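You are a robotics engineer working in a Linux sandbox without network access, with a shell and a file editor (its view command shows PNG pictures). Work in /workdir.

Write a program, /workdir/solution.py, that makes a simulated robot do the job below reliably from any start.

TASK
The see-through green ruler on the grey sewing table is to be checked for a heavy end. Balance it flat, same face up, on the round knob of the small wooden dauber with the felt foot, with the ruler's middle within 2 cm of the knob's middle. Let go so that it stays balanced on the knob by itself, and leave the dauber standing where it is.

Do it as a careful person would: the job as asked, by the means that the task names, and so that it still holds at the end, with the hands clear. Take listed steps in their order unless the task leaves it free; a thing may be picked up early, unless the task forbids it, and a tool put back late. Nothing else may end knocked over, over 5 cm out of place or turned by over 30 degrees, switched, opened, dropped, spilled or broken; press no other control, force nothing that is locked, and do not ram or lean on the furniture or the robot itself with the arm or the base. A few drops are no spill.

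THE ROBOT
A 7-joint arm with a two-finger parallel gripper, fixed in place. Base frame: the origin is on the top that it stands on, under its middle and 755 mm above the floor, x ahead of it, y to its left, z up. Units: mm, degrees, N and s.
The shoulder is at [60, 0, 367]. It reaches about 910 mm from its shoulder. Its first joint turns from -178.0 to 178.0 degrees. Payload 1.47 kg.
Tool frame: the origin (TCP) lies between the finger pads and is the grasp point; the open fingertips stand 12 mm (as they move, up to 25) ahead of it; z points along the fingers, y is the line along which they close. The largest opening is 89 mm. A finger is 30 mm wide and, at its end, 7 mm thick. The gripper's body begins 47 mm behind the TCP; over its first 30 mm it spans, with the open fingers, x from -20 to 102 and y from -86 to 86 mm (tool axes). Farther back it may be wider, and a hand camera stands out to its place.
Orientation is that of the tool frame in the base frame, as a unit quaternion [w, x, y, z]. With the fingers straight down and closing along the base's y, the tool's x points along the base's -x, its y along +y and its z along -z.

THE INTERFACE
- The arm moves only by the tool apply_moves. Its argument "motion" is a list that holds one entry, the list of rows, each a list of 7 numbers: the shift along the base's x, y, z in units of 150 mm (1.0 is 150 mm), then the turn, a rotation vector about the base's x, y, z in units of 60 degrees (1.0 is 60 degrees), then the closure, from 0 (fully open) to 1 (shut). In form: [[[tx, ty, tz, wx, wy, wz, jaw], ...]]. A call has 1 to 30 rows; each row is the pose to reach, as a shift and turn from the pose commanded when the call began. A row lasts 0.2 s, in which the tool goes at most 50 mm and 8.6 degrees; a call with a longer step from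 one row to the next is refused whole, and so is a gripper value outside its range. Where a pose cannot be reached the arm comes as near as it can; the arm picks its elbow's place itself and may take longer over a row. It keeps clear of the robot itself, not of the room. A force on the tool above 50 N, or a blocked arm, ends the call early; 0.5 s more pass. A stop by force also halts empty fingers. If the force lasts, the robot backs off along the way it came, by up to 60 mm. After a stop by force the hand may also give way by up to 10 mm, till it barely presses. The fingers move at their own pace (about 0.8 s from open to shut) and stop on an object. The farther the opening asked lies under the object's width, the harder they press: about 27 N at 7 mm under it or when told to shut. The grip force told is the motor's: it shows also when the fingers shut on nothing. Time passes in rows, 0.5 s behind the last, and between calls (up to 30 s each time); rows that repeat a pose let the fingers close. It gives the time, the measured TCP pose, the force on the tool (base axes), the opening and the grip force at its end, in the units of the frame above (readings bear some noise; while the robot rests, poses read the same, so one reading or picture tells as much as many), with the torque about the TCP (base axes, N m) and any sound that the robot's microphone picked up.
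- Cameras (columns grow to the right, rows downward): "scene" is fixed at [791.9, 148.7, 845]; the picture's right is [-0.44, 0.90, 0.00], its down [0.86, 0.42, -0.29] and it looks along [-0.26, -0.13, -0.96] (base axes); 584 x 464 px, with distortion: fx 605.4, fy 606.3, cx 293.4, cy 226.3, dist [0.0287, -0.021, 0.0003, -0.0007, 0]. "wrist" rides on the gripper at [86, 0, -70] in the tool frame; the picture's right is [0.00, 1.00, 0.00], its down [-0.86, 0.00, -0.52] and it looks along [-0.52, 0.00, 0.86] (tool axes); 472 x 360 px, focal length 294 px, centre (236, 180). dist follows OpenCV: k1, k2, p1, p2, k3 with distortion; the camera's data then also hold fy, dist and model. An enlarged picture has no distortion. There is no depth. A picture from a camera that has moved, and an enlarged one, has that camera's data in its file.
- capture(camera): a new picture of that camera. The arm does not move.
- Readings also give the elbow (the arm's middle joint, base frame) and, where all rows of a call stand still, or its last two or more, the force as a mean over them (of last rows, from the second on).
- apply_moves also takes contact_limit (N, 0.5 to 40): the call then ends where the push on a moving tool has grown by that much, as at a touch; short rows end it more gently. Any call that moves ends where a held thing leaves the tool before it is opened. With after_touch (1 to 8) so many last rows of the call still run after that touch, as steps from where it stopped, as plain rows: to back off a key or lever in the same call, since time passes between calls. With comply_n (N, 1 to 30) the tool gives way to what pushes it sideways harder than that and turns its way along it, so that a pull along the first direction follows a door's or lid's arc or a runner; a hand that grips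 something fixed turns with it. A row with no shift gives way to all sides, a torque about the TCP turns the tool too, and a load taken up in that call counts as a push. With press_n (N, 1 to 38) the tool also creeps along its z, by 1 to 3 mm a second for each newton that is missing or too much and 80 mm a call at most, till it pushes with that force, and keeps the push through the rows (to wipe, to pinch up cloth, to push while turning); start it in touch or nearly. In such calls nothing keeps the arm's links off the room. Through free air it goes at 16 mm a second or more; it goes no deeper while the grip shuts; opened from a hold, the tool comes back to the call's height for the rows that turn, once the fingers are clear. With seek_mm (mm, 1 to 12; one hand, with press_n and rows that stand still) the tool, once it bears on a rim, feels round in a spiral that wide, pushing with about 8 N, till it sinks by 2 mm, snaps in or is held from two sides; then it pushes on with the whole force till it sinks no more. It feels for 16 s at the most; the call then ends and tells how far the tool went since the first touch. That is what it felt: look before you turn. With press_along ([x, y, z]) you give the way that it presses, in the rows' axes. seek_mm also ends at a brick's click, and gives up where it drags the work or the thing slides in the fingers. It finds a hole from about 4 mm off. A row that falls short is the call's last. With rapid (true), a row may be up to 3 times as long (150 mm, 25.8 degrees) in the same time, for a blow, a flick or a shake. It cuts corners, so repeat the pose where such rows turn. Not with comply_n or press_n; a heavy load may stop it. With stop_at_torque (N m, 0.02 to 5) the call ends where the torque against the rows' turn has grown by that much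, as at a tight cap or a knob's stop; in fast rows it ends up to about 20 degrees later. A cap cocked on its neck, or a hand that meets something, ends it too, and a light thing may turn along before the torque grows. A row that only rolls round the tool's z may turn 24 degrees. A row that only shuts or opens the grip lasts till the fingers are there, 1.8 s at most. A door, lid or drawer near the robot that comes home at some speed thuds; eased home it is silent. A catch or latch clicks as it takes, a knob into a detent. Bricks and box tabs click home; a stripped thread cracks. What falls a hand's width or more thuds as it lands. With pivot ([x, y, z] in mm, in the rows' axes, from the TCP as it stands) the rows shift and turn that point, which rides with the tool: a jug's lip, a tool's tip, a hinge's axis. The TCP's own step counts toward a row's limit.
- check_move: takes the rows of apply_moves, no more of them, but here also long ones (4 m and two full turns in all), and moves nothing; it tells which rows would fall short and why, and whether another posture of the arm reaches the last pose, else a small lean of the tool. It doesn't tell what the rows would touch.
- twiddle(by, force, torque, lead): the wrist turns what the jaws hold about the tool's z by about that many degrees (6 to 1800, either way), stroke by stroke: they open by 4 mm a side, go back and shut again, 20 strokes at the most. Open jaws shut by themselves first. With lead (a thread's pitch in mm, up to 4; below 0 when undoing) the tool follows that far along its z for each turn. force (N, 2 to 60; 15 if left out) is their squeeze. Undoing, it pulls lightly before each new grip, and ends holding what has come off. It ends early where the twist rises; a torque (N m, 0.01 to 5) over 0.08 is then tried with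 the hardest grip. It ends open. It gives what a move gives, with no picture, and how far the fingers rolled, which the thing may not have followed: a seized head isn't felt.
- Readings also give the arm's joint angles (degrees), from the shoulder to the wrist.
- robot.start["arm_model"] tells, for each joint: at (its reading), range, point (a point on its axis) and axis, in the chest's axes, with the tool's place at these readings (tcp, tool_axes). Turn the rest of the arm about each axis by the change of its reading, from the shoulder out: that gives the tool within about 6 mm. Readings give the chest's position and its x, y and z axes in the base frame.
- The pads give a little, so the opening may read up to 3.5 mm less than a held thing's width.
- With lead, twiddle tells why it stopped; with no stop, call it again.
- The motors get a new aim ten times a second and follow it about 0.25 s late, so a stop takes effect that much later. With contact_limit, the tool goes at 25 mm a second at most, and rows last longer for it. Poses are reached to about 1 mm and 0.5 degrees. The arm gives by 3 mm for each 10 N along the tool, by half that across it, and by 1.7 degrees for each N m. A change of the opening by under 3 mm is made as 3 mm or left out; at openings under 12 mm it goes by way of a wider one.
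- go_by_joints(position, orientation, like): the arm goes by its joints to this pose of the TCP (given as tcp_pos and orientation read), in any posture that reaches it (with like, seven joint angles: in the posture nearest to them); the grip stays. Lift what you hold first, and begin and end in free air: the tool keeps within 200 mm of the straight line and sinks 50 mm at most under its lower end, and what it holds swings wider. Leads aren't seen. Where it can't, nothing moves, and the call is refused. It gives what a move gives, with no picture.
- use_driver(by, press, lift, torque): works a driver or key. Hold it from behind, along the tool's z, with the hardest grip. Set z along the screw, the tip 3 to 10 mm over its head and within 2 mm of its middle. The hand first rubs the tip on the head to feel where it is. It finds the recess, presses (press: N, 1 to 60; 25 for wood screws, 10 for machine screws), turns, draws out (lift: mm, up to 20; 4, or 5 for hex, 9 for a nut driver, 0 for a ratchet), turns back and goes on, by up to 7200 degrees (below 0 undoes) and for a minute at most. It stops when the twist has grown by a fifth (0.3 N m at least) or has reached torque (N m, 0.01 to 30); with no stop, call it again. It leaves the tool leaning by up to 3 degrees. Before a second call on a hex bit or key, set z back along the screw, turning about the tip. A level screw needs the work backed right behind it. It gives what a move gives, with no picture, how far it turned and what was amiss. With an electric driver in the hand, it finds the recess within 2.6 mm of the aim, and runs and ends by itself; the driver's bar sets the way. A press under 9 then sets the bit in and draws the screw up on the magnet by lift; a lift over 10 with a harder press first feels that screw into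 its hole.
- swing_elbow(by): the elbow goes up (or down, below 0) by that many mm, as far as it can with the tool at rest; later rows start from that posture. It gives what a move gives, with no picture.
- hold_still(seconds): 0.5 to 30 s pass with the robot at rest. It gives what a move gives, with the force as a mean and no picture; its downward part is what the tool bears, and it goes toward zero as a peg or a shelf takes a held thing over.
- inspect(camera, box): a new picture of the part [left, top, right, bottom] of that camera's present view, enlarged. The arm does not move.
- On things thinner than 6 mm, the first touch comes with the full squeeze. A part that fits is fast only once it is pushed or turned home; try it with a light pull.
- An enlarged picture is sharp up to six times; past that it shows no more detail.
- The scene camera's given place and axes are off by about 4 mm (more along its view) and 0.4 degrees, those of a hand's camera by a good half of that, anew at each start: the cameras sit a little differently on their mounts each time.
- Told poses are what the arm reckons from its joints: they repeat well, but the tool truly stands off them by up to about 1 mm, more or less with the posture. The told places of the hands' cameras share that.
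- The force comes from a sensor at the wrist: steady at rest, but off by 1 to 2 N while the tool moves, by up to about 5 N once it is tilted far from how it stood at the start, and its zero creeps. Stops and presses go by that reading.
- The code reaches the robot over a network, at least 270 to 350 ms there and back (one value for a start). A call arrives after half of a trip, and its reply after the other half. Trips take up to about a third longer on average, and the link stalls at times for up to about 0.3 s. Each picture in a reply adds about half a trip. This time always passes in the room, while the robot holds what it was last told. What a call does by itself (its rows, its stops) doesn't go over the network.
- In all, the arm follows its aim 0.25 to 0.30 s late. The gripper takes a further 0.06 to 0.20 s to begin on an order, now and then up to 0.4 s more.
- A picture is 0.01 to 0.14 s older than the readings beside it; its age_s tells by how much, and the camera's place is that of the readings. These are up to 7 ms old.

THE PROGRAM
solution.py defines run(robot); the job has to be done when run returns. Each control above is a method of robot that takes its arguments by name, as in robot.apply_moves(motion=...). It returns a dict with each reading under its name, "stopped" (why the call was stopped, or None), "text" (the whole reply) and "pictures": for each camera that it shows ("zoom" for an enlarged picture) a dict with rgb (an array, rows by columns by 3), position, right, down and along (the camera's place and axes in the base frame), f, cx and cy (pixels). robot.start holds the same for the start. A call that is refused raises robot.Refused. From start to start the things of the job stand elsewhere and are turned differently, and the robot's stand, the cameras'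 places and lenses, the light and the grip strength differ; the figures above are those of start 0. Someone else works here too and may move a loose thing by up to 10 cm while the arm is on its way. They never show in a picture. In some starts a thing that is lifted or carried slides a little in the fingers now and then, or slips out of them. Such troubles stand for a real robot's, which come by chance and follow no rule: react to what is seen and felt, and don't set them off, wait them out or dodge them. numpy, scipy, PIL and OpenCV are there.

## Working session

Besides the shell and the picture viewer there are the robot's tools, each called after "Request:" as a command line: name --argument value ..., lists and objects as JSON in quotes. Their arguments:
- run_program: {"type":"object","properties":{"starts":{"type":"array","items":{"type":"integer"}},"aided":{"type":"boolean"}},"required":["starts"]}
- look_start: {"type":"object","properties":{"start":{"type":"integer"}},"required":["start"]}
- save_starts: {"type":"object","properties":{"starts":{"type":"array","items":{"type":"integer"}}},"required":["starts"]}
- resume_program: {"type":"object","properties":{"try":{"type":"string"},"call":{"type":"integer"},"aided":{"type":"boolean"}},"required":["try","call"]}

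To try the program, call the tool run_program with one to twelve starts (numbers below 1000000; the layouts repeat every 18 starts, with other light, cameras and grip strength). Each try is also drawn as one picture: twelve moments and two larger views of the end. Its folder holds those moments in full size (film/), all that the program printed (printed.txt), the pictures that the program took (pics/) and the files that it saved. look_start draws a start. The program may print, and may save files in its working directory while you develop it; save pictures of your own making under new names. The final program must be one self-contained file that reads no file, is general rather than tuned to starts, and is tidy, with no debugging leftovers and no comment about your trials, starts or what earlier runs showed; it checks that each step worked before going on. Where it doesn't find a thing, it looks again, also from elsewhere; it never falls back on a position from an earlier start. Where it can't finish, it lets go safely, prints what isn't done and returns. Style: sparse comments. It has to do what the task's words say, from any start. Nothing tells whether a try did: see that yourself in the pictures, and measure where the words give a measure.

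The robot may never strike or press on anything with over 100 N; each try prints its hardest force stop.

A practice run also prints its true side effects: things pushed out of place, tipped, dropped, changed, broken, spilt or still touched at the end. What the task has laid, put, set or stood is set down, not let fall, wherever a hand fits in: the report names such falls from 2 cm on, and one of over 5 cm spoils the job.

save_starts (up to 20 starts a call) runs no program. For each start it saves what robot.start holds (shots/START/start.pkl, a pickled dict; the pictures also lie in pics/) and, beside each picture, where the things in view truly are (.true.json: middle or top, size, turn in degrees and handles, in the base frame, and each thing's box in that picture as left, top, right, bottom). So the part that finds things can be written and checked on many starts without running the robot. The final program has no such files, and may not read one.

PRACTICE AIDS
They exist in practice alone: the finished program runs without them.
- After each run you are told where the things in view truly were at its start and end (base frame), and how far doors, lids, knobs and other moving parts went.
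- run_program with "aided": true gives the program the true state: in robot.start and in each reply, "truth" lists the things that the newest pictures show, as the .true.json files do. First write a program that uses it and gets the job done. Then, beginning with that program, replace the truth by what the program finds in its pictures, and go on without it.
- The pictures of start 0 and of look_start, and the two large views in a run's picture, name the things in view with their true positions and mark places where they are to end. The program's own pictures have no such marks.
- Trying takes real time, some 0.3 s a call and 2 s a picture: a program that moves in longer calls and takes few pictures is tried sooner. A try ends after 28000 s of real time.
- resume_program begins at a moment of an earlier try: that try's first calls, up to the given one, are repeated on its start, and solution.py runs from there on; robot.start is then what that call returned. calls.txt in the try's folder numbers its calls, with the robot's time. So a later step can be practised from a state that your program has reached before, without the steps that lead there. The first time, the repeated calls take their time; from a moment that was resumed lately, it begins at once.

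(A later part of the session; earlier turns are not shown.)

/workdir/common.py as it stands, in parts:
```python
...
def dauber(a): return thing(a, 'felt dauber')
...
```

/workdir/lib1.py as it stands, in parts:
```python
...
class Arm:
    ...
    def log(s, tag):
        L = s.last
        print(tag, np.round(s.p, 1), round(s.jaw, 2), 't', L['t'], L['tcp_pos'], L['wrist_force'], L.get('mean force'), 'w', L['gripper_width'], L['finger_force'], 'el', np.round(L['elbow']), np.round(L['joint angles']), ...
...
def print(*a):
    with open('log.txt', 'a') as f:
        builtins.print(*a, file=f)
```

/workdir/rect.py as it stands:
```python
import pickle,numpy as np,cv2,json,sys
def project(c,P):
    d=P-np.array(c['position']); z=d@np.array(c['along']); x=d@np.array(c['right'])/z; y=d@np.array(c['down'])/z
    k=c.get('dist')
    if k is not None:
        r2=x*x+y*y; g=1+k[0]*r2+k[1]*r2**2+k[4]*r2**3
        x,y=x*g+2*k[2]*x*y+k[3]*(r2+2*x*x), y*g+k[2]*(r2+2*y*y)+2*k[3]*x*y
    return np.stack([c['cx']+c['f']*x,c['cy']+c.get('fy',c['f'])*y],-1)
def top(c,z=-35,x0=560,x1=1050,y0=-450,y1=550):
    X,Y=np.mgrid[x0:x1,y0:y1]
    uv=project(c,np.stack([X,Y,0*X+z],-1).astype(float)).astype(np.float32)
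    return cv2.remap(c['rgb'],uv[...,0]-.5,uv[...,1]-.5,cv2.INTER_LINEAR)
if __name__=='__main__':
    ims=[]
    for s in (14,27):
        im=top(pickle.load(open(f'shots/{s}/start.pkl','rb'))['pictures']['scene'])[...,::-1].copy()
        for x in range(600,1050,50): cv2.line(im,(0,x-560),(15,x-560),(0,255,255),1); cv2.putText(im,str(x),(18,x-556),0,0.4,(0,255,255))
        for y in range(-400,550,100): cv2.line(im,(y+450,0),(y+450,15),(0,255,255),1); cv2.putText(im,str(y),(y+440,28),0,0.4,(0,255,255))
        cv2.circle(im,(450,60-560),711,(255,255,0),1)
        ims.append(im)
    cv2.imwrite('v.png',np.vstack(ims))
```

View /workdir/v1.png

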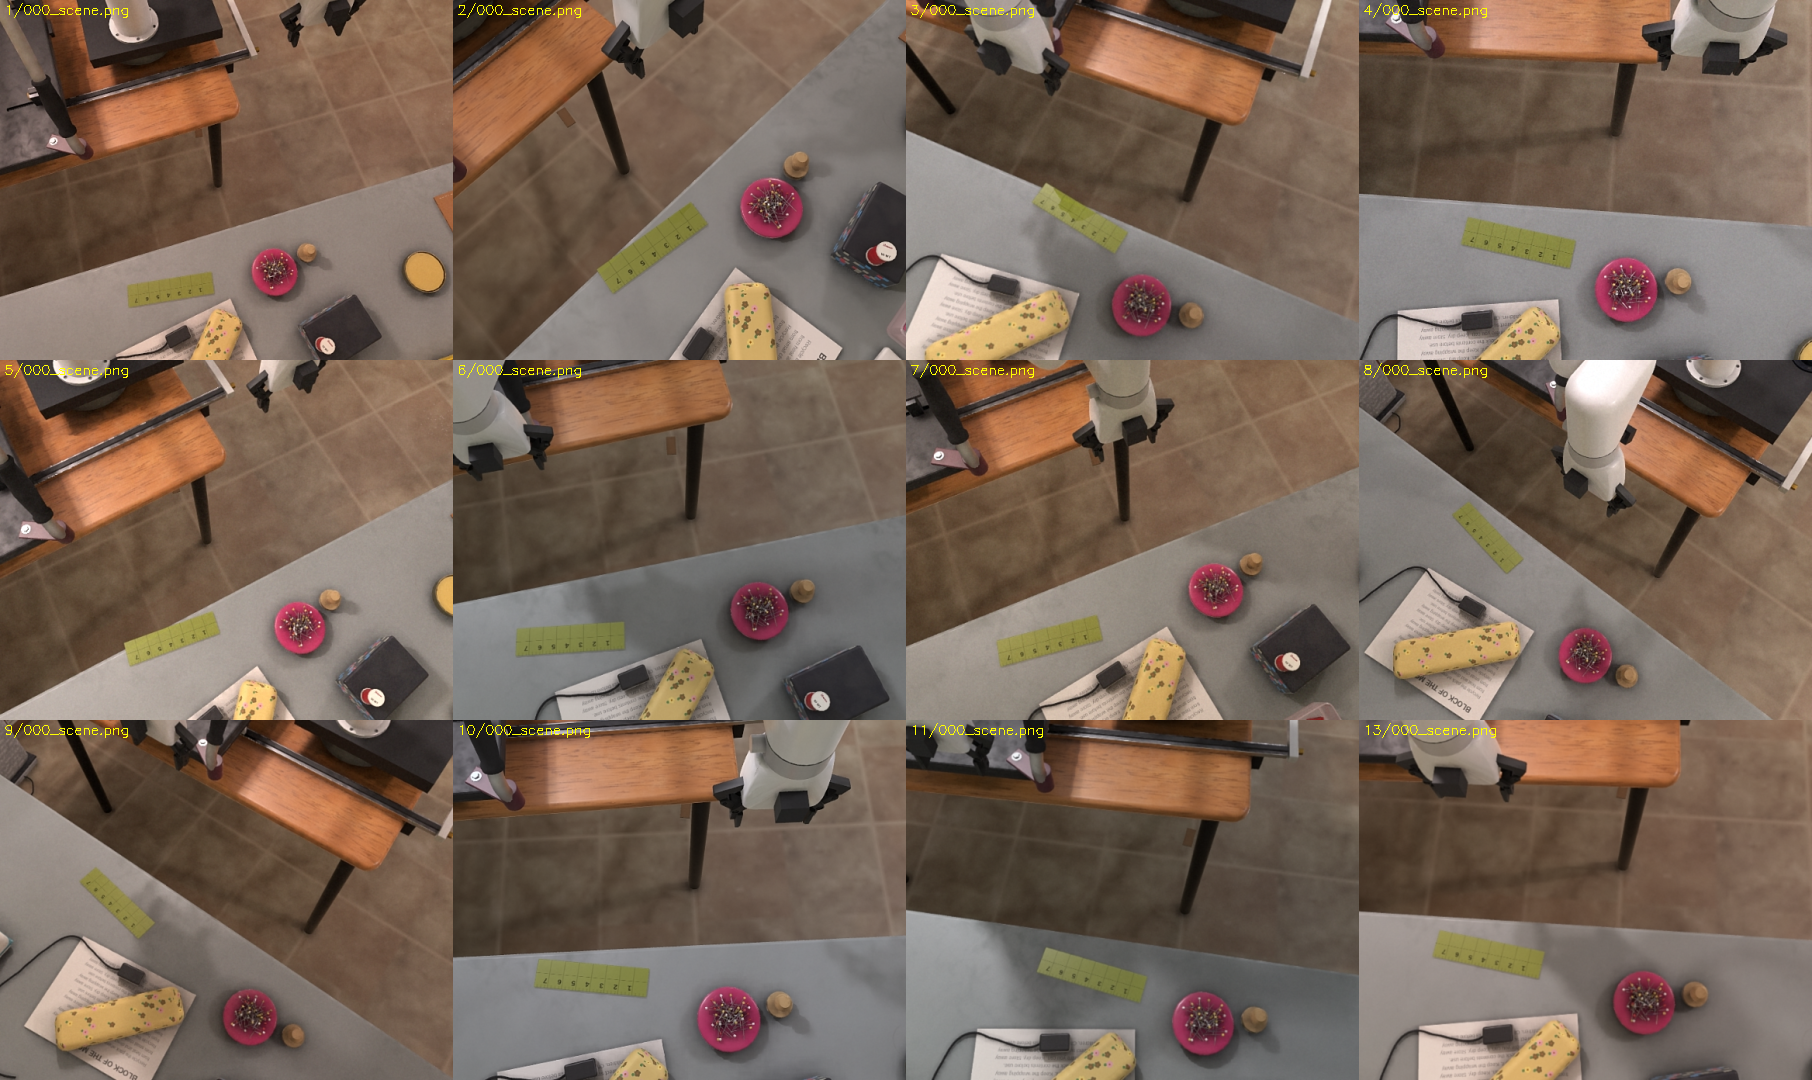

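View /workdir/v.png

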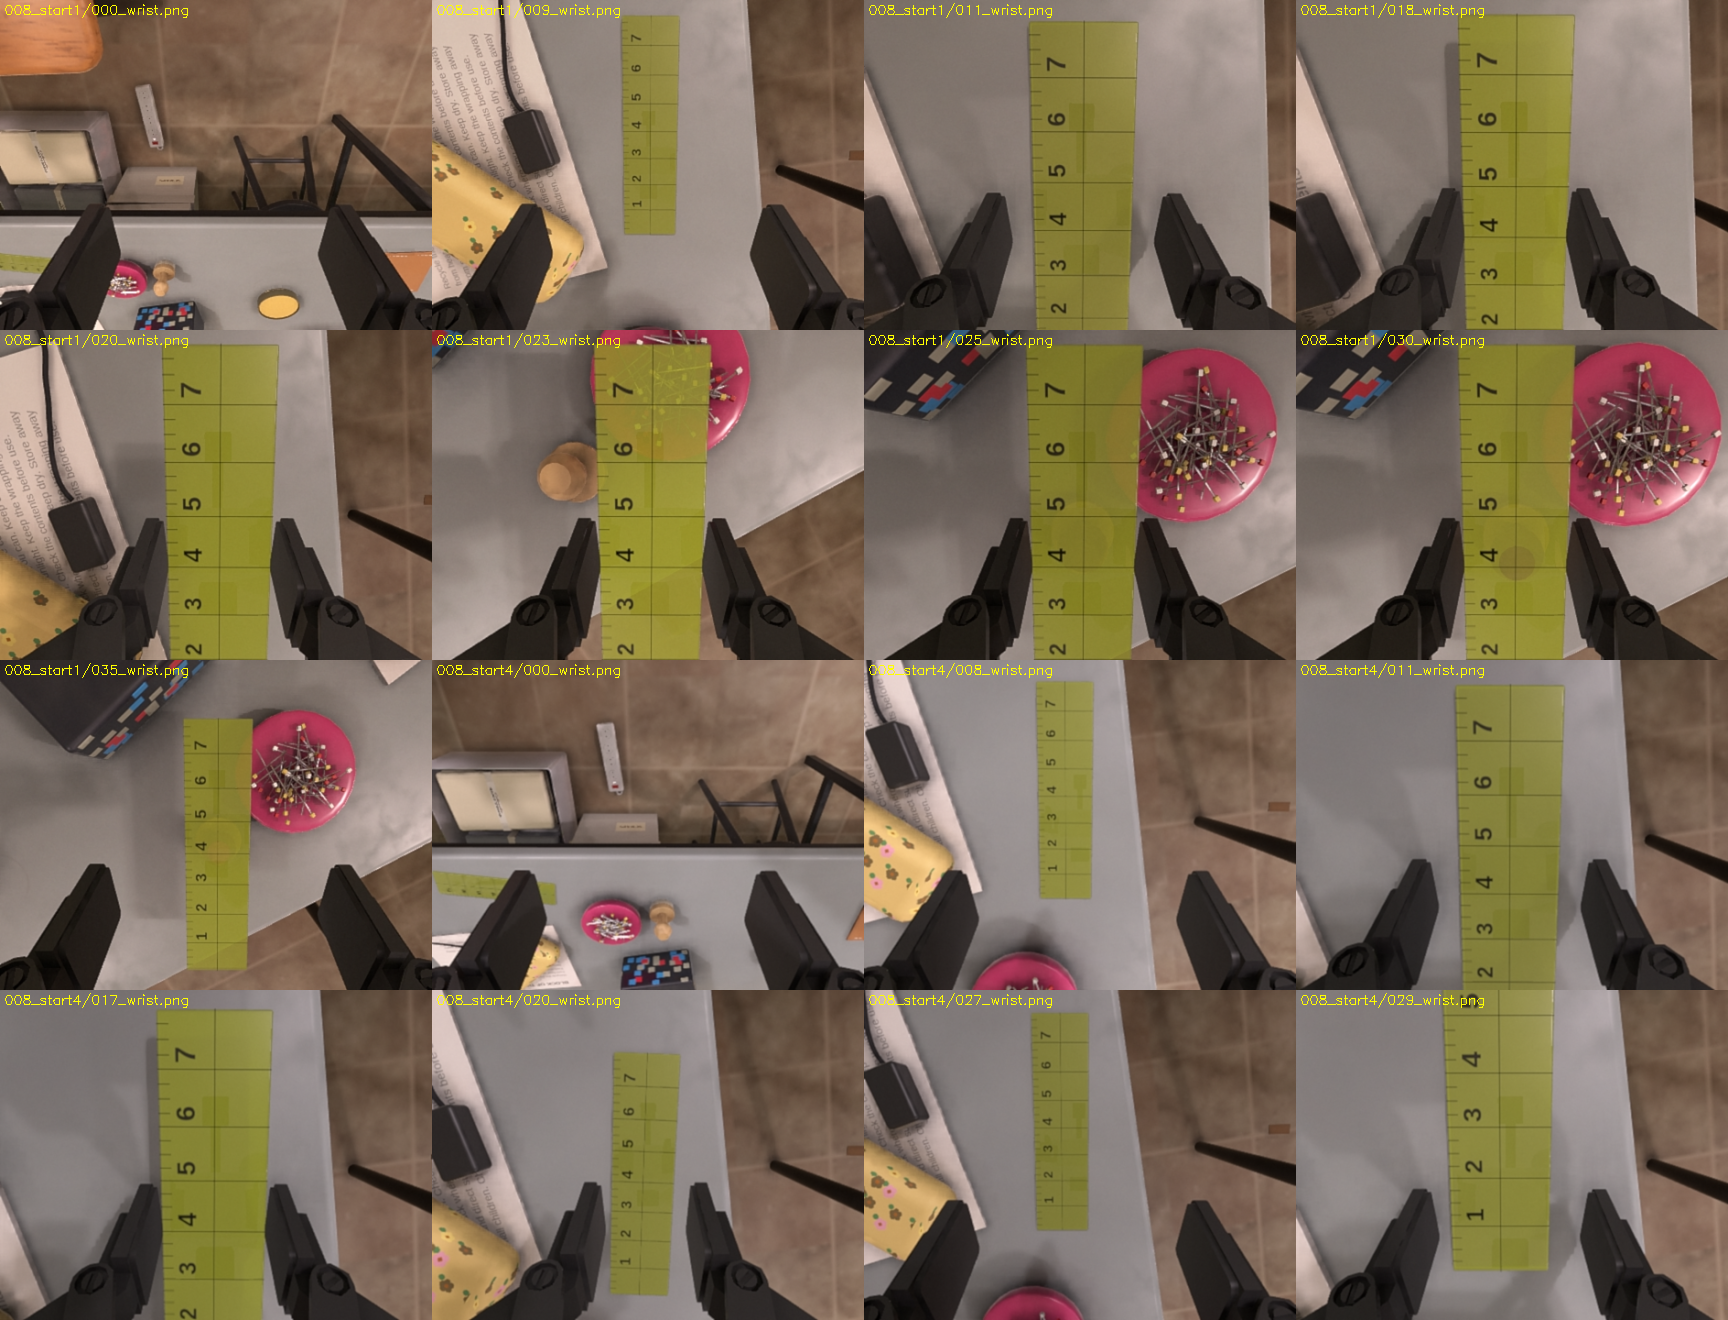

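```bash
cd /workdir && cat > col.py <<'E'
import pickle,numpy as np,cv2,json,glob
from rect import project
def feats(rgb):
    im=cv2.GaussianBlur(rgb.astype(np.float32),(0,0),0.8)+4
    L=np.log(im); a=L[...,1]-L[...,0]; b=L[...,1]-L[...,2]; v=im.mean(2)
    g=(abs(a)<.16)&(abs(b)<.13)&(v>70)&(v<235)
    H,ea,eb=np.histogram2d(a[g],b[g],bins=32,range=[[-.16,.16],[-.16,.16]])
    H=cv2.GaussianBlur(H,(0,0),1.5); i,j=np.unravel_index(H.argmax(),H.shape)
    a0,b0=ea[i]+.005,eb[j]+.005
    return a-a0,b-b0,v,(a0,b0)
if __name__=='__main__':
  for s in range(36):
    c=pickle.load(open(f'shots/{s}/start.pkl','rb'))['pictures']['scene']
    T={t['name']:t for t in json.load(open(glob.glob(f'shots/{s}/pics/*scene.true.json')[0]))['things']}
    a,b,v,w=feats(c['rgb'])
    def at(P,r=3):
        u,vv=project(c,np.array(P,float)).astype(int)
        return '(%5.2f %5.2f %3d)'%tuple(np.median(x[vv-r:vv+r+1,u-r:u+r+1]) for x in (a,b,v))
    r=T['quilting ruler']['centre']; d=T['felt dauber']['centre']
    print(s,np.round(w,2),'ruler',at(r),'daub',at([d[0],d[1],10]),'table',at([d[0]-80,d[1]-100,-35]),at([d[0]-80,-100-0,-35]),'floor',at([d[0]-150,d[1]-100,-35]),T['quilting ruler']['centre'],d[:2],T['felt dauber']['foot_top_z'])
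E
python3 col.py; python3 - <<'E'
import pickle,numpy as np
for s in range(36):
    d=pickle.load(open(f'/workdir/shots/{s}/start.pkl','rb'))
    print(s,d['tcp_pos'],np.round(d['orientation'],2),np.round(d['joint angles']))
print(d['arm_model'], d.keys(), d['pictures']['wrist'].keys(), d['pictures']['scene'].keys())
E
```

```text
0 [-0.04  0.  ] ruler ( 0.02  0.54 169) daub (-0.23  0.31 154) table ( 0.00  0.00 170) ( 0.00  0.05 208) floor (-0.14  0.15 121) [680.0, -95.0, -33.0] [730.0, 250.0] [-35.0, 27.0]
1 [-0.12  0.08] ruler ( 0.02  0.64 116) daub (-0.19  0.31 143) table ( 0.01 -0.00 140) ( 0.00 -0.01 149) floor (-0.16  0.17  87) [716.0, -84.0, -33.0] [730.0, 250.0] [-35.0, 27.0]
2 [-0.05  0.03] ruler ( 0.03  0.69 108) daub (-0.25  0.35 104) table ( 0.00 -0.01 135) ( 0.03  0.64 112) floor (-0.14  0.13 106) [652.0, -31.0, -33.0] [730.0, 250.0] [-35.0, 27.0]
3 [-0.04  0.02] ruler ( 0.04  0.76 116) daub (-0.22  0.29 122) table ( 0.00 -0.01 130) ( 0.02  0.41 134) floor (-0.14  0.17  87) [643.0, -22.0, -33.0] [730.0, 250.0] [-35.0, 27.0]
4 [-0.02 -0.01] ruler ( 0.03  0.66 114) daub (-0.21  0.31 152) table ( 0.00 -0.00 150) ( 0.02  0.63 122) floor (-0.15  0.17  98) [733.0, -36.0, -33.0] [780.0, 250.0] [-35.0, 27.0]
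5 [-0.06  0.05] ruler ( 0.02  0.61 136) daub (-0.19  0.30 165) table ( 0.01 -0.00 161) ( 0.02  0.59 138) floor (-0.16  0.15  93) [692.0, -90.0, -33.0] [780.0, 250.0] [-35.0, 27.0]
6 [0. 0.] ruler ( 0.02  0.57 112) daub (-0.22  0.30 115) table ( 0.00 -0.00 116) (-0.00  0.00 111) floor (-0.19  0.15  87) [727.0, -194.0, -33.0] [730.0, 250.0] [-35.0, 27.0]
7 [-0.06  0.08] ruler ( 0.02  0.59 120) daub (-0.25  0.34 110) table ( 0.01  0.00 140) ( 0.00 -0.01 151) floor (-0.20  0.16  94) [763.0, -178.0, -33.0] [780.0, 250.0] [-35.0, 27.0]
8 [-0.05  0.03] ruler ( 0.02  0.57 114) daub (-0.23  0.32 124) table ( 0.01  0.00 141) ( 0.00 -0.01 143) floor (-0.15  0.19  88) [680.0, -183.0, -33.0] [730.0, 250.0] [-35.0, 27.0]
9 [-0.08  0.05] ruler ( 0.02  0.60 115) daub (-0.26  0.36  73) table ( 0.00  0.01 119) (-0.00  0.00 125) floor (-0.15  0.18  84) [713.0, -227.0, -33.0] [730.0, 250.0] [-35.0, 27.0]
10 [ 0.   -0.01] ruler ( 0.02  0.58 116) daub (-0.21  0.30 142) table ( 0.00 -0.00 140) ( 0.01  0.53 121) floor (-0.18  0.17  88) [666.0, -76.0, -33.0] [730.0, 250.0] [-35.0, 27.0]
11 [0. 0.] ruler ( 0.01  0.53 107) daub (-0.22  0.32 113) table ( 0.01  0.00  89) (-0.01  0.02  92) floor (-0.17  0.17  70) [690.0, -50.0, -33.0] [730.0, 250.0] [-35.0, 27.0]
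12 [-0.04 -0.01] ruler ( 0.02  0.62 112) daub (-0.20  0.31 138) table ( 0.01 -0.00 136) ( 0.02  0.57 118) floor (-0.18  0.15  87) [654.0, -68.0, -33.0] [730.0, 250.0] [-35.0, 27.0]
13 [-0.08  0.05] ruler ( 0.03  0.58 121) daub (-0.22  0.31 117) table ( 0.00 -0.00 125) ( 0.01 -0.01 151) floor (-0.16  0.16  89) [731.0, -126.0, -33.0] [780.0, 250.0] [-35.0, 27.0]
14 [-0.04  0.03] ruler ( 0.02  0.68 103) daub (-0.23  0.32 110) table (-0.00  0.01 112) ( 0.03  0.67 104) floor (-0.15  0.17  82) [661.0, -107.0, -33.0] [730.0, 250.0] [-35.0, 27.0]
15 [ 0.05 -0.04] ruler ( 0.02  0.63 110) daub (-0.23  0.32 122) table (-0.01 -0.00 139) (-0.00  0.00 144) floor (-0.21  0.20  85) [711.0, -95.0, -33.0] [730.0, 200.0] [-35.0, 27.0]
16 [-0.06  0.08] ruler ( 0.02  0.57 123) daub (-0.25  0.35 100) table (-0.01  0.01 115) ( 0.02  0.49 134) floor (-0.18  0.18  94) [728.0, -43.0, -33.0] [780.0, 250.0] [-35.0, 27.0]
17 [-0.01  0.  ] ruler ( 0.02  0.55 118) daub (-0.23  0.30 118) table ( 0.01 -0.00 120) ( 0.00  0.00 114) floor (-0.17  0.16  89) [685.0, -247.0, -33.0] [730.0, 250.0] [-35.0, 27.0]
18 [-0.02 -0.01] ruler ( 0.01  0.58 127) daub (-0.26  0.32 112) table ( 0.00  0.01 149) (-0.01 -0.00 151) floor (-0.19  0.17 102) [680.0, -95.0, -33.0] [730.0, 250.0] [-35.0, 27.0]
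19 [-0.05  0.06] ruler ( 0.02  0.61 107) daub (-0.21  0.32 123) table (-0.00  0.01 111) (-0.00  0.01 102) floor (-0.16  0.16  84) [716.0, -84.0, -33.0] [730.0, 250.0] [-35.0, 27.0]
20 [-0.08  0.06] ruler ( 0.02  0.70 107) daub (-0.21  0.30 145) table (-0.01  0.01 133) ( 0.02  0.66 107) floor (-0.16  0.16 105) [652.0, -31.0, -33.0] [730.0, 250.0] [-35.0, 27.0]
21 [-0.01  0.05] ruler ( 0.02  0.75 100) daub (-0.21  0.30 138) table (-0.01  0.01 109) ( 0.02  0.75 100) floor (-0.15  0.19  89) [643.0, -22.0, -33.0] [730.0, 250.0] [-35.0, 27.0]
22 [-0.06  0.03] ruler ( 0.02  0.69  96) daub (-0.20  0.30 130) table ( 0.00 -0.00 117) ( 0.01  0.34  98) floor (-0.17  0.16  71) [733.0, -36.0, -33.0] [780.0, 250.0] [-35.0, 27.0]
23 [-0.1   0.08] ruler ( 0.03  0.74 106) daub (-0.24  0.33  89) table ( 0.01  0.01 103) ( 0.03  0.73 107) floor (-0.15  0.15  89) [692.0, -90.0, -33.0] [780.0, 250.0] [-35.0, 27.0]
24 [-0.06  0.02] ruler ( 0.02  0.58 118) daub (-0.21  0.31 144) table ( 0.00  0.00 142) (-0.00 -0.01 152) floor (-0.17  0.18  94) [727.0, -194.0, -33.0] [730.0, 250.0] [-35.0, 27.0]
25 [-0.02  0.02] ruler ( 0.02  0.67 109) daub (-0.24  0.31 119) table (-0.00 -0.00 132) (-0.01  0.01 111) floor (-0.14  0.13 101) [763.0, -178.0, -33.0] [780.0, 250.0] [-35.0, 27.0]
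26 [-0.05  0.06] ruler ( 0.02  0.62 100) daub (-0.22  0.29 123) table (-0.00 -0.00 122) ( 0.00 -0.01 122) floor (-0.18  0.18  83) [680.0, -183.0, -33.0] [730.0, 250.0] [-35.0, 27.0]
27 [-0.08  0.05] ruler ( 0.02  0.67  95) daub (-0.25  0.34  84) table (-0.01  0.00 116) (-0.02  0.03  91) floor (-0.18  0.17  80) [713.0, -227.0, -33.0] [730.0, 250.0] [-35.0, 27.0]
28 [-0.06  0.02] ruler ( 0.03  0.73 100) daub (-0.24  0.32  98) table (-0.05 -0.00  43) ( 0.03  0.73 103) floor (-0.02  0.01 183) [666.0, -76.0, -33.0] [730.0, 250.0] [-35.0, 27.0]
29 [0.02 0.  ] ruler ( 0.02  0.63 105) daub (-0.21  0.32 134) table ( 0.00 -0.00 131) (-0.00  0.00 135) floor (-0.16  0.20  80) [690.0, -50.0, -33.0] [730.0, 250.0] [-35.0, 27.0]
30 [-0.04  0.03] ruler ( 0.03  0.66  97) daub (-0.24  0.32 104) table ( 0.00 -0.00 106) ( 0.03  0.66  96) floor (-0.18  0.18  71) [654.0, -68.0, -33.0] [730.0, 250.0] [-35.0, 27.0]
31 [-0.06  0.02] ruler ( 0.02  0.64 105) daub (-0.21  0.32 129) table ( 0.00 -0.00 129) ( 0.00  0.00 134) floor (-0.17  0.16  79) [731.0, -126.0, -33.0] [780.0, 250.0] [-35.0, 27.0]
32 [-0.01  0.05] ruler ( 0.02  0.58 100) daub (-0.23  0.32  93) table ( 0.01 -0.00 113) ( 0.03  0.58 104) floor (-0.17  0.17  72) [661.0, -107.0, -33.0] [730.0, 250.0] [-35.0, 27.0]
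33 [0.02 0.02] ruler ( 0.03  0.70 121) daub (-0.22  0.31 144) table (-0.02 -0.01 255) ( 0.00 -0.01 161) floor (-0.02 -0.02 258) [711.0, -95.0, -33.0] [730.0, 200.0] [-35.0, 27.0]
34 [-0.04  0.02] ruler ( 0.01  0.61 112) daub (-0.22  0.30 146) table (-0.01 -0.00 131) ( 0.01  0.56 120) floor (-0.17  0.16  90) [728.0, -43.0, -33.0] [780.0, 250.0] [-35.0, 27.0]
35 [-0.04  0.05] ruler ( 0.02  0.60 121) daub (-0.22  0.33 129) table ( 0.00  0.00 140) (-0.00 -0.00 147) floor (-0.16  0.16  81) [685.0, -247.0, -33.0] [730.0, 250.0] [-35.0, 27.0]
0 [491.5, -120.9, 265.1] [0. 0. 1. 0.] [-15.   0.  -0. 128.   0.  52. 164.]
1 [338.2, 357.2, 265.4] [-0.  0.  1.  0.] [  46.    1.    6.  126.   -0.   53. -128.]
2 [516.9, 134.0, 253.5] [0. 0. 1. 0.] [ -54.   21.   75.  121.  -25.   56. -145.]
3 [513.0, -149.5, 211.7] [0. 0. 1. 0.] [  1.  11. -19. 125.   5.  45. 158.]
4 [484.5, 223.9, 236.5] [ 0.  0.  1. -0.] [   1.    9.   28.  122.   -6.   49. -148.]
5 [402.2, 321.6, 196.5] [0. 0. 1. 0.] [  36.   11.    7.  127.   -2.   42. -135.]
6 [481.0, -208.5, 207.9] [-0. -0.  1. -0.] [  8.  12. -35. 126.   9.  45. 147.]
7 [528.3, 79.7, 176.1] [0. 0. 1. 0.] [ -48.   27.   59.  125.  -33.   45. -147.]
8 [534.2, 6.5, 181.3] [0. 0. 1. 0.] [ -53.   23.   55.  126.  -27.   44. -160.]
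9 [482.0, -229.5, 247.8] [0. 0. 1. 0.] [-26.   8.  -3. 122.   0.  51. 151.]
10 [487.5, 217.8, 229.3] [0. 0. 1. 0.] [  -1.   10.   29.  123.   -7.   48. -148.]
11 [422.8, -311.6, 198.3] [0. 0. 1. 0.] [-25.  12. -16. 125.   5.  43. 136.]
12 [581.7, 268.7, 178.6] [0. 0. 1. 0.] [   4.   35.   28.   98.  -20.   52. -140.]
13 [519.4, -123.7, 212.2] [ 0. -0.  1. -0.] [-122.  -48.   96.  121.   54.   66.  127.]
14 [499.2, -190.3, 178.1] [0. 0. 1. 0.] [ 16.  19. -40. 125.  18.  42. 144.]
15 [501.3, -184.0, 245.3] [0. 0. 1. 0.] [-11.   7. -12. 122.   2.  50. 156.]
16 [487.3, -218.8, 249.4] [0. 0. 1. 0.] [-22.   7.  -6. 122.   1.  51. 152.]
17 [504.7, -176.5, 180.1] [ 0. -0.  1. -0.] [ 18.  18. -41. 125.  18.  42. 145.]
18 [574.1, 284.5, 180.3] [0. 0. 1. 0.] [   7.   35.   26.   98.  -18.   52. -139.]
19 [466.3, -259.5, 197.9] [0. 0. 1. 0.] [ -1.  15. -32. 124.  11.  44. 139.]
20 [374.2, -272.5, 242.1] [0. 0. 1. 0.] [-44.  -4.   3. 136.   0.  48. 139.]
21 [450.2, -287.0, 171.8] [0. 0. 1. 0.] [-16.  17. -21. 124.  10.  40. 137.]
22 [411.1, -296.0, 223.7] [0. 0. 1. 0.] [-26.   6. -14. 128.   2.  46. 138.]
23 [528.3, -76.0, 234.3] [0. 0. 1. 0.] [ 16.   8. -26. 124.   5.  49. 167.]
24 [579.6, 273.4, 211.2] [0. 0. 1. 0.] [   2.   33.   31.   96.  -20.   56. -140.]
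25 [410.3, -341.5, 177.5] [0. 0. 1. 0.] [-34.  16. -11. 123.   5.  41. 132.]
26 [341.4, 287.8, 172.6] [0. 0. 1. 0.] [  40.    3.    6.  142.   -0.   35. -134.]
27 [350.0, -342.5, 230.2] [0. 0. 1. 0.] [-47.   4.  -2. 130.   0.  47. 130.]
28 [532.8, 40.8, 207.0] [0. 0. 1. 0.] [ -62.   28.   70.  124.  -35.   52. -150.]
29 [300.6, 365.7, 189.7] [0. 0. 1. 0.] [  51.    6.    6.  134.   -1.   39. -122.]
30 [504.6, -94.0, 220.7] [0. 0. 1. 0.] [ 24.   7. -36. 129.   6.  45. 164.]
31 [340.3, 274.1, 246.7] [0. 0. 1. 0.] [  39.   -8.    6.  140.    1.   48. -136.]
32 [533.2, -8.8, 207.4] [-0.  0.  1. -0.] [-25.  42.  39.  87. 151. -62.  21.]
33 [638.5, 55.5, 233.5] [0. 0. 1. 0.] [ -40.   42.   59.   95.  -39.   66. -151.]
34 [439.0, -304.6, 252.9] [0. 0. 1. 0.] [-18.   9. -21. 120.   4.  52. 138.]
35 [427.6, 284.6, 160.5] [-0.  0.  1.  0.] [  20.   15.   17.  129.   -7.   37. -137.]
{'at': [20.54, 15.15, 17.18, 129.16, -7.39, 36.66, -136.86], 'range': [[-175.0, 175.0], [-116.0, 118.0], [-175.0, 175.0], [-3.0, 181.0], [-175.0, 175.0], [-95.0, 178.0], [-175.0, 175.0]], 'point': [[60.0, 0.0, 0.0], [60.0, 0.0, 0.0], [131.7, 26.9, 282.9], [171.6, 58.4, 269.8], [372.4, 232.8, 40.5], [372.4, 232.8, 40.5], [427.7, 284.7, -56.7]], 'axis': [[0.0, 0.0, 1.0], [-0.3509, 0.9364, 0.0], [0.2447, 0.0917, 0.9653], [-0.6022, 0.7946, 0.0772], [0.4347, 0.4074, -0.8031], [-0.6833, 0.7301, 0.0005], [-0.0015, -0.0006, -1.0]], 'slides': [False, False, False, False, False, False, False], 'tcp': [427.5, 284.6, -206.5], 'tool_axes': [[-1.0, 0.0006, 0.0015], [0.0006, 1.0, -0.0006], [-0.0015, -0.0006, -1.0]]} dict_keys(['stopped', 'text', 't', 'tcp_pos', 'orientation', 'wrist_force', 'ft_torque', 'gripper_width', 'finger_force', 'joint angles', 'elbow', 'chest position', 'chest axes', 'pictures', 'arm_model'])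 dict_keys(['position', 'right', 'down', 'along', 'f', 'cx', 'cy', 'age_s', 'rgb']) dict_keys(['position', 'right', 'down', 'along', 'f', 'cx', 'cy', 'fy', 'dist', 'model', 'age_s', 'rgb'])
```

```bash
cd /workdir && cat > vis.py <<'E'
"""Balance the green ruler on the knob of the wooden dauber."""
from collections import namedtuple

import cv2
import numpy as np
from scipy.ndimage import map_coordinates
from scipy.optimize import least_squares
from scipy.spatial.transform import Rotation

LENGTH, WIDTH, THICK = 200.0, 50.0, 4.0
KNOB = 62.0
FOOT = 22.0
WOOD = [(11, 22), (20, 22), (21, 8.5), (36, 8.5), (50, 15), (56, 14), (62, 9.5)]  # height, radius
UP = np.array([0.0, 0.0, 1.0])


def unit(heading):
    return np.array([np.cos(np.radians(heading)), np.sin(np.radians(heading)), 0.0])


def turn(axes, *angles):
    return Rotation.from_euler(axes, np.squeeze(angles), degrees=True).as_matrix()


class Ruler(namedtuple('Ruler', 'centre axes')):
    @property
    def heading(self):
        return np.degrees(np.arctan2(self.axes[1, 0], self.axes[0, 0])) % 180

    @property
    def tilt(self):
        return np.degrees(np.arccos(min(1.0, self.axes[2, 2])))


class View:
    """A picture with its camera and its white-balanced colour maps."""

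    def __init__(self, picture):
        self.eye = np.array(picture['position'], float)
        self.axes = np.array([picture[k] for k in ('right', 'down', 'along')], float)
        self.lens = np.array([[picture['f'], 0, picture['cx'] - 0.5],
                              [0, picture.get('fy', picture['f']), picture['cy'] - 0.5], [0, 0, 1]])
        self.dist = np.array(picture.get('dist', np.zeros(5)), float)
        rgb = cv2.GaussianBlur(np.asarray(picture['rgb'], np.float32), (0, 0), 0.8) + 4
        self.light = rgb.mean(axis=2)
        red, yellow = np.log(rgb[..., 0] / rgb[..., 1]), np.log(rgb[..., 1] / rgb[..., 2])
        lit = self.light > 45
        pale = (abs(red) < 0.16) & (abs(yellow) < 0.13) & (self.light > 70) & (self.light < 235)
        count, bins, _ = np.histogram2d(red[pale], yellow[pale], 32, [[-0.16, 0.16]] * 2)
        i, j = np.unravel_index(cv2.GaussianBlur(count, (0, 0), 1.5).argmax(), count.shape)
        self.red, self.yellow = red - bins[i] - 0.005, yellow - bins[j] - 0.005
        self.green = lit & (self.yellow > 0.3) & (self.red < 0.05)
        self.wood = lit & (abs(self.yellow - 0.34) < 0.13) & (abs(self.red - 0.25) < 0.12)
        self.grey = lit & (abs(self.yellow) < 0.09) & (abs(self.red) < 0.08)

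    def pixels(self, points):
        local = (np.reshape(points, (-1, 3)) - self.eye) @ self.axes.T
        local[:, 2] = np.maximum(local[:, 2], 1.0)
        local[:, :2] = np.clip(local[:, :2] / local[:, 2:], -1.5, 1.5) * local[:, 2:]
        uv = cv2.projectPoints(local, np.zeros(3), np.zeros(3), self.lens, self.dist)[0]
        return uv.reshape(np.shape(points)[:-1] + (2,))

    def on_level(self, uv, z):
        flat = cv2.undistortPoints(np.array(uv, float).reshape(-1, 1, 2), self.lens, self.dist)[:, 0]
        rays = np.c_[flat, np.ones(len(flat))] @ self.axes
        return self.eye + rays * (z - self.eye[2]) / np.minimum(rays[:, 2:], -0.05)

    def sample(self, image, points):
        uv = self.pixels(points)
        return map_coordinates(image, [uv[..., 1], uv[..., 0]], output=float, order=1, cval=np.nan)


def blobs(mask, least):
    mask = cv2.morphologyEx(mask.astype(np.uint8), cv2.MORPH_OPEN, np.ones((3, 3), np.uint8))
    mask = cv2.morphologyEx(mask, cv2.MORPH_CLOSE, np.ones((5, 5), np.uint8))
    found = cv2.findContours(mask, cv2.RETR_EXTERNAL, cv2.CHAIN_APPROX_NONE)[0]
    found = sorted(found, key=cv2.contourArea, reverse=True)
    return [c[:, 0] for c in found if cv2.contourArea(c) > least]


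def ruler_outline():
    along, across = np.linspace(-95, 95, 20), np.linspace(-20, 20, 10)
    sides = [(x, s * WIDTH / 2, 0, 0, s, 0) for s in (1, -1) for x in along]
    ends = [(s * LENGTH / 2, y, 0, s, 0, 0) for s in (1, -1) for y in across]
    return np.hsplit(np.array(sides + ends), 2)


def fit_ruler(view, guess, tilt_weight):
    """Pull the ruler's outline onto the colour edges; gives the pose and which points fit."""
    points, normals = ruler_outline()
    pixel = np.linalg.norm(guess.centre - view.eye) / view.lens[0, 0]

    def pose(x):
        return Ruler(guess.centre + x[:3], turn('ZYX', guess.heading + x[3], x[4], x[5]))

    def misfit(x, rays, use):
        ruler = pose(x)
        eye, local = (view.eye - ruler.centre) @ ruler.axes, rays @ ruler.axes
        slope = local / local[:, 2:]
        off = ((eye - eye[2] * slope - points[use]) * normals[use]).sum(axis=1)
        off -= THICK / 2 * abs((slope * normals[use]).sum(axis=1))
        return np.r_[off / pixel, 0.02 * x[:3], tilt_weight * x[4:]]

    x = np.zeros(6)
    for span in (max(14, 8 * pixel), 8 * pixel, 5 * pixel):
        ruler = pose(x)
        steps = np.arange(-span, span, pixel / 2)
        probes = ruler.centre + (points[:, None] + steps[:, None] * normals[:, None]) @ ruler.axes.T
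        yellow, light = view.sample(view.yellow, probes), view.sample(view.light, probes)
        drop = yellow[:, :-6] - yellow[:, 6:]
        drop = np.where((yellow[:, :-6] > 0.35) & (light[:, 6:] > 50), np.nan_to_num(drop), 0)
        use = drop.max(axis=1) > 0.15
        if use.sum() < 15:
            return guess, np.zeros(len(points), bool)
        weight = np.maximum(drop - 0.7 * drop.max(axis=1, keepdims=True), 0)[use]
        weight *= abs(np.arange(drop.shape[1]) - drop[use].argmax(axis=1)[:, None]) < 5
        edges = (probes[use, 3:-3] * weight[..., None]).sum(axis=1) / weight.sum(axis=1)[:, None]
        fit = least_squares(misfit, x, args=(edges - view.eye, use), loss='soft_l1', f_scale=0.7)
        x = fit.x
    use[use] = abs(fit.fun[:use.sum()]) < 2.0
    return pose(x), use


def find_ruler(view, expected=None, tilt_weight=0.3):
    """The ruler's pose, if both long edges and at least one end are seen."""
    guesses = [] if expected is None else [expected]
    level = view.eye[2] - 300
    for blob in blobs(view.green, 400)[:2]:
        flat = view.on_level(blob, level)[:, :2].astype(np.float32)
        middle, (long, wide), angle = cv2.minAreaRect(flat)
        if long < wide:
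            long, wide, angle = wide, long, angle + 90
        for scale in {WIDTH / wide, min(WIDTH / wide * 1.2, LENGTH / long)}:
            centre = view.eye + (np.r_[middle, level] - view.eye) * scale
            hidden = (LENGTH - long * scale) / 2
            for shift in ((0,) if abs(hidden) < 8 else (-hidden, hidden)):
                guesses.append(Ruler(centre + shift * unit(angle), turn('z', angle)))
    best, best_score = None, 0
    for guess in guesses:
        ruler, fits = fit_ruler(view, guess, tilt_weight)
        sides, ends = fits[:40].reshape(2, -1).sum(axis=1), fits[40:].reshape(2, -1).sum(axis=1)
        face = face_points(ruler)
        lit = view.sample(view.light, face) > 50
        if sides.min() < 5 or ends.max() < 5 or not lit.any():
            continue
        filled = (view.sample(view.yellow, face)[lit] > 0.3).mean()
        if filled > 0.9 and fits.sum() * filled ** 4 > best_score:
            best, best_score = ruler, fits.sum() * filled ** 4
            find_ruler.info = (sides, ends, round(filled, 2))  #D
    return best


def face_points(ruler):
    x, y = np.mgrid[-94:95, -21:22]
    return ruler.centre + np.dstack([x, y, np.full(x.shape, THICK / 2)]) @ ruler.axes.T


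def shows_print(view, ruler):
    light = np.nan_to_num(view.sample(view.light, face_points(ruler))).astype(np.float32)
    ground = cv2.morphologyEx(light, cv2.MORPH_CLOSE, np.ones((5, 5), np.uint8))
    seen = ground > 50
    return ((light < 0.8 * ground) & seen).sum() / seen.sum()


def dauber_shape(view, foot):
    ring = np.array([unit(a) for a in range(0, 360, 12)])
    rings = [view.pixels(foot + height * UP + radius * ring) for height, radius in WOOD]
    shape = np.zeros(view.light.shape, np.uint8)
    for pair in zip(rings, rings[1:]):
        hull = cv2.convexHull(np.round(np.vstack(pair) * 16).astype(np.int32))
        cv2.fillConvexPoly(shape, hull, 1, shift=4)
    return shape > 0


def fit_dauber(view, foot):
    """Slide the dauber's silhouette onto the wood-coloured pixels; gives its foot and the overlap."""
    hidden = view.green | (view.light < 45)

    def overlap(place):
        shape = dauber_shape(view, place)
        near = cv2.dilate(shape.astype(np.uint8), np.ones((9, 9), np.uint8)) > 0
        union = ((shape & ~hidden) | (view.wood & near)).sum()
        return (shape & view.wood).sum() / max(union, 0.6 * shape.sum(), 1)

    score = overlap(foot)
    for step in (8, 4, 2, 1, 0.5):
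        for _ in range(6):
            places = [foot + step * unit(a) for a in (0, 90, 180, 270)]
            scores = [overlap(place) for place in places]
            if max(scores) <= score:
                break
            foot, score = places[np.argmax(scores)], max(scores)
    return foot, score


def find_dauber(view, table, near=None):
    best, best_score = None, 0.65
    for blob in blobs(view.wood, 150)[:12]:
        flat = view.on_level(blob, table + KNOB / 2)[:, :2].astype(np.float32)
        middle, size, _ = cv2.minAreaRect(flat)
        foot = np.r_[middle, table]
        if min(size) < 25 or max(size) > 110 or (near is not None and np.linalg.norm(foot - near) > 60):
            continue
        around = view.sample(view.grey, [foot + 55 * unit(a) for a in range(0, 360, 10)])
        if near is None and (around > 0.5).sum() < 0.4 * np.isfinite(around).sum():
            continue
        foot, score = fit_dauber(view, foot)
        if score > best_score:
            best, best_score = foot, score
            find_dauber.info = round(score, 2)  #D
    return best
E
cat > t_scene.py <<'E'
import pickle,json,glob,time,sys
from vis import *
for s in range(int(sys.argv[1]),int(sys.argv[2])):
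    c=pickle.load(open(f'shots/{s}/start.pkl','rb'))['pictures']['scene']
    T={t['name']:t for t in json.load(open(glob.glob(f'shots/{s}/pics/*scene.true.json')[0]))['things']}
    t0=time.time(); v=View(c); r=find_ruler(v,tilt_weight=5); t1=time.time()
    if r is None: print(s,'no ruler'); continue
    d=find_dauber(v,r.centre[2]-2)
    print(s,(r.centre-T['quilting ruler']['centre']).round(1),round(r.heading,1),find_ruler.info,round(shows_print(v,r),3),None if d is None else ((d-T['felt dauber']['centre'])[:2].round(1),find_dauber.info),round(t1-t0,2),round(time.time()-t1,2))
E
python3 t_scene.py 0 36
```

```text
0 [ -2.6  -1.2 -10.8] 82.2 (array([20, 20]), array([10, 10]), np.float64(1.0)) 0.0 (array([-1.9,  2.3]), np.float64(0.83)) 0.47 0.13
1 [-0.3 -4.1 -7.2] 82.4 (array([20, 20]), array([10, 10]), np.float64(1.0)) 0.0 (array([-2.1, -5. ]), np.float64(0.8)) 0.22 0.41
2 [-4.9 -1.5  0.6] 81.7 (array([20, 20]), array([10, 10]), np.float64(1.0)) 0.008 (array([-1.9, -0.3]), np.float64(0.84)) 0.17 0.14
3 [ -0.5   1.7 -21.6] 82.1 (array([18, 20]), array([10,  6]), np.float64(1.0)) 0.0 (array([0.8, 4. ]), np.float64(0.87)) 0.16 0.11
4 [ -5.6   3.2 -10.2] 81.7 (array([20, 20]), array([10, 10]), np.float64(1.0)) 0.006 (array([-4.3,  4.6]), np.float64(0.85)) 0.15 0.16
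5 [-0.9 -0.7 -3.6] 81.0 (array([20, 20]), array([10, 10]), np.float64(1.0)) 0.0 (array([ 1.7, -2.2]), np.float64(0.81)) 0.15 0.34
6 [  0.9  -0.7 -18.6] 81.9 (array([20, 20]), array([10, 10]), np.float64(1.0)) 0.002 (array([ 4.1, -0.2]), np.float64(0.88)) 0.16 0.12
7 [3.8 0.9 1.3] 82.0 (array([20, 20]), array([10, 10]), np.float64(1.0)) 0.002 (array([3.4, 4. ]), np.float64(0.83)) 0.14 0.15
8 [ 0.4 -8.3 -6. ] 82.3 (array([20, 20]), array([10, 10]), np.float64(1.0)) 0.0 (array([-0.1, -5.5]), np.float64(0.89)) 0.16 0.15
9 [-11.2   1.5  -3. ] 81.7 (array([20, 20]), array([10, 10]), np.float64(1.0)) 0.0 (array([-6.1,  3.9]), np.float64(0.88)) 0.13 0.13
10 [  3.4  -2.6 -11.9] 81.7 (array([20, 20]), array([10, 10]), np.float64(1.0)) 0.006 (array([ 6. , -0.6]), np.float64(0.86)) 0.14 0.36
11 [ -5.4  -1.9 -11. ] 82.0 (array([17, 20]), array([10,  6]), np.float64(1.0)) 0.0 (array([-3.4, -1.4]), np.float64(0.85)) 0.14 0.19
12 [  5.8   2.  -12.8] 82.0 (array([20, 20]), array([10, 10]), np.float64(1.0)) 0.001 (array([6. , 1.8]), np.float64(0.85)) 0.15 0.31
13 [-0.3  0.4 -9.1] 81.8 (array([20, 20]), array([10, 10]), np.float64(1.0)) 0.0 (array([3. , 1.9]), np.float64(0.88)) 0.18 0.17
14 [-5.6 -5.9 -7.8] 82.2 (array([20, 20]), array([10, 10]), np.float64(1.0)) 0.0 (array([-6.4, -5.9]), np.float64(0.88)) 0.14 0.15
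15 [ -0.7  -1.6 -10.3] 81.5 (array([20, 20]), array([10, 10]), np.float64(1.0)) 0.0 (array([3.1, 0.5]), np.float64(0.87)) 0.15 0.12
16 [-7.8  1.7 -6.3] 82.4 (array([20, 20]), array([10, 10]), np.float64(1.0)) 0.005 (array([-7.5,  3.7]), np.float64(0.85)) 0.16 0.39
17 [ 0.4 -3.8 -7.5] 82.2 (array([20, 20]), array([10, 10]), np.float64(1.0)) 0.0 (array([ 1.4, -1. ]), np.float64(0.88)) 0.16 0.17
18 [ 3.2  7.6 -5.7] 82.3 (array([20, 20]), array([10, 10]), np.float64(1.0)) 0.005 (array([ 2. , 11.2]), np.float64(0.86)) 0.15 0.3
19 [ 0.2 -2.6 -1.4] 82.0 (array([20, 20]), array([10, 10]), np.float64(1.0)) 0.003 (array([ 1.9, -3. ]), np.float64(0.88)) 0.15 0.14
20 [-5.9 -4.6 -9.2] 81.9 (array([20, 20]), array([10, 10]), np.float64(1.0)) 0.0 (array([-6.1, -5.5]), np.float64(0.77)) 0.15 0.13
21 [ 5.5 -4.6 -6.3] 81.9 (array([20, 20]), array([10, 10]), np.float64(1.0)) 0.0 (array([ 6.4, -2.2]), np.float64(0.84)) 0.15 0.13
22 [-0.4 -6.  -1.2] 82.2 (array([20, 20]), array([10, 10]), np.float64(1.0)) 0.0 (array([-2., -5.]), np.float64(0.82)) 0.15 0.17
23 [ 1.7 -0.1 -5.9] 81.6 (array([19, 20]), array([10, 10]), np.float64(1.0)) 0.002 (array([3.9, 0.5]), np.float64(0.85)) 0.14 0.18
24 [ 0.6 -2.7 -9.8] 81.9 (array([20, 20]), array([10, 10]), np.float64(1.0)) 0.001 (array([1.8, 2.5]), np.float64(0.86)) 0.14 0.14
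25 [ 0.5  8.4 -8.6] 81.9 (array([20, 20]), array([10, 10]), np.float64(1.0)) 0.0 (array([ 2.3, 13.2]), np.float64(0.78)) 0.13 0.17
26 [10.  -6.2 -6.9] 82.0 (array([20, 20]), array([10, 10]), np.float64(1.0)) 0.0 (array([10. , -3.4]), np.float64(0.82)) 0.13 0.11
27 [ -9.6   2.5 -19.4] 82.1 (array([20, 20]), array([10, 10]), np.float64(1.0)) 0.0 (array([-11.7,   8.9]), np.float64(0.79)) 0.14 0.14
28 [  1.4   2.3 -13.9] 81.8 (array([20, 20]), array([10, 10]), np.float64(1.0)) 0.0 (array([2.6, 1.8]), np.float64(0.85)) 0.2 0.37
29 [ 2.3 -1.2 -5.7] 82.2 (array([20, 20]), array([10, 10]), np.float64(1.0)) 0.0 (array([0.5, 0.7]), np.float64(0.87)) 0.14 0.13
30 [-0.3 -6.1 -8.9] 82.0 (array([20, 20]), array([10, 10]), np.float64(1.0)) 0.001 (array([ 2. , -5.3]), np.float64(0.88)) 0.16 0.36
31 [ -2.9   0.4 -10.1] 81.6 (array([20, 20]), array([10, 10]), np.float64(1.0)) 0.0 (array([-0.9,  4.2]), np.float64(0.78)) 0.14 0.15
32 [ 0.4 -5.5 -7.5] 82.1 (array([20, 20]), array([10, 10]), np.float64(1.0)) 0.0 (array([ 1.4, -4.3]), np.float64(0.93)) 0.15 0.26
33 [-4.4 -1.7 -0.6] 82.0 (array([20, 20]), array([10, 10]), np.float64(1.0)) 0.007 (array([-4.4, -1.5]), np.float64(0.84)) 0.14 0.81
34 [-4.1  2.  -0.7] 81.9 (array([20, 20]), array([10, 10]), np.float64(1.0)) 0.0 (array([-0.9,  2.2]), np.float64(0.79)) 0.16 0.15
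35 [-5.2 -1.2 -8.9] 82.0 (array([20, 20]), array([10, 10]), np.float64(1.0)) 0.0 (array([-3.2,  2.8]), np.float64(0.84)) 0.15 0.15
```

```bash
cd /workdir && ls runs/008_start1/pics | head -20; cat runs/008_start1/pics/009_wrist.json; grep -c SEE runs/008_start1/log.txt runs/008_start1/printed.txt; ls runs/*/pics/*wrist.png | wc -l; head -30 runs/008_start1/calls.txt | cut -c1-200
```

```text
000_scene.json
000_scene.png
000_wrist.json
000_wrist.png
007_scene.json
007_scene.png
009_wrist.json
009_wrist.png
011_wrist.json
011_wrist.png
018_wrist.json
018_wrist.png
020_wrist.json
020_wrist.png
023_wrist.json
023_wrist.png
025_wrist.json
025_wrist.png
030_wrist.json
030_wrist.png
{"position": [714.2, -98.3, 217.2], "right": [-0.9901, 0.1401, -0.0], "down": [0.1383, 0.9773, 0.1605], "along": [0.0225, 0.159, -0.9871], "f": 294.4, "cx": 236.0, "cy": 180.0, "age_s": 0.037}runs/008_start1/printed.txt:9
169
1 1.6 s apply_moves
2 3.7 s apply_moves
3 6.3 s apply_moves
4 12.7 s go_by_joints
5 13.1 s capture
6 15.3 s go_by_joints
7 15.7 s capture
8 17.9 s apply_moves
9 18.4 s capture
10 21.4 s apply_moves
11 22.7 s apply_moves
12 24.9 s apply_moves
13 26.4 s apply_moves
14 26.8 s capture
15 28.9 s apply_moves
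16 29.4 s capture
17 33.7 s apply_moves
18 34.0 s capture
19 36.8 s apply_moves
20 37.3 s capture
21 38.8 s apply_moves
22 43.8 s apply_moves
23 44.2 s capture
24 46.4 s apply_moves
25 48.5 s apply_moves
26 50.7 s apply_moves
27 51.0 s capturegrep: runs/008_start1/log.txt: No such file or directory
```

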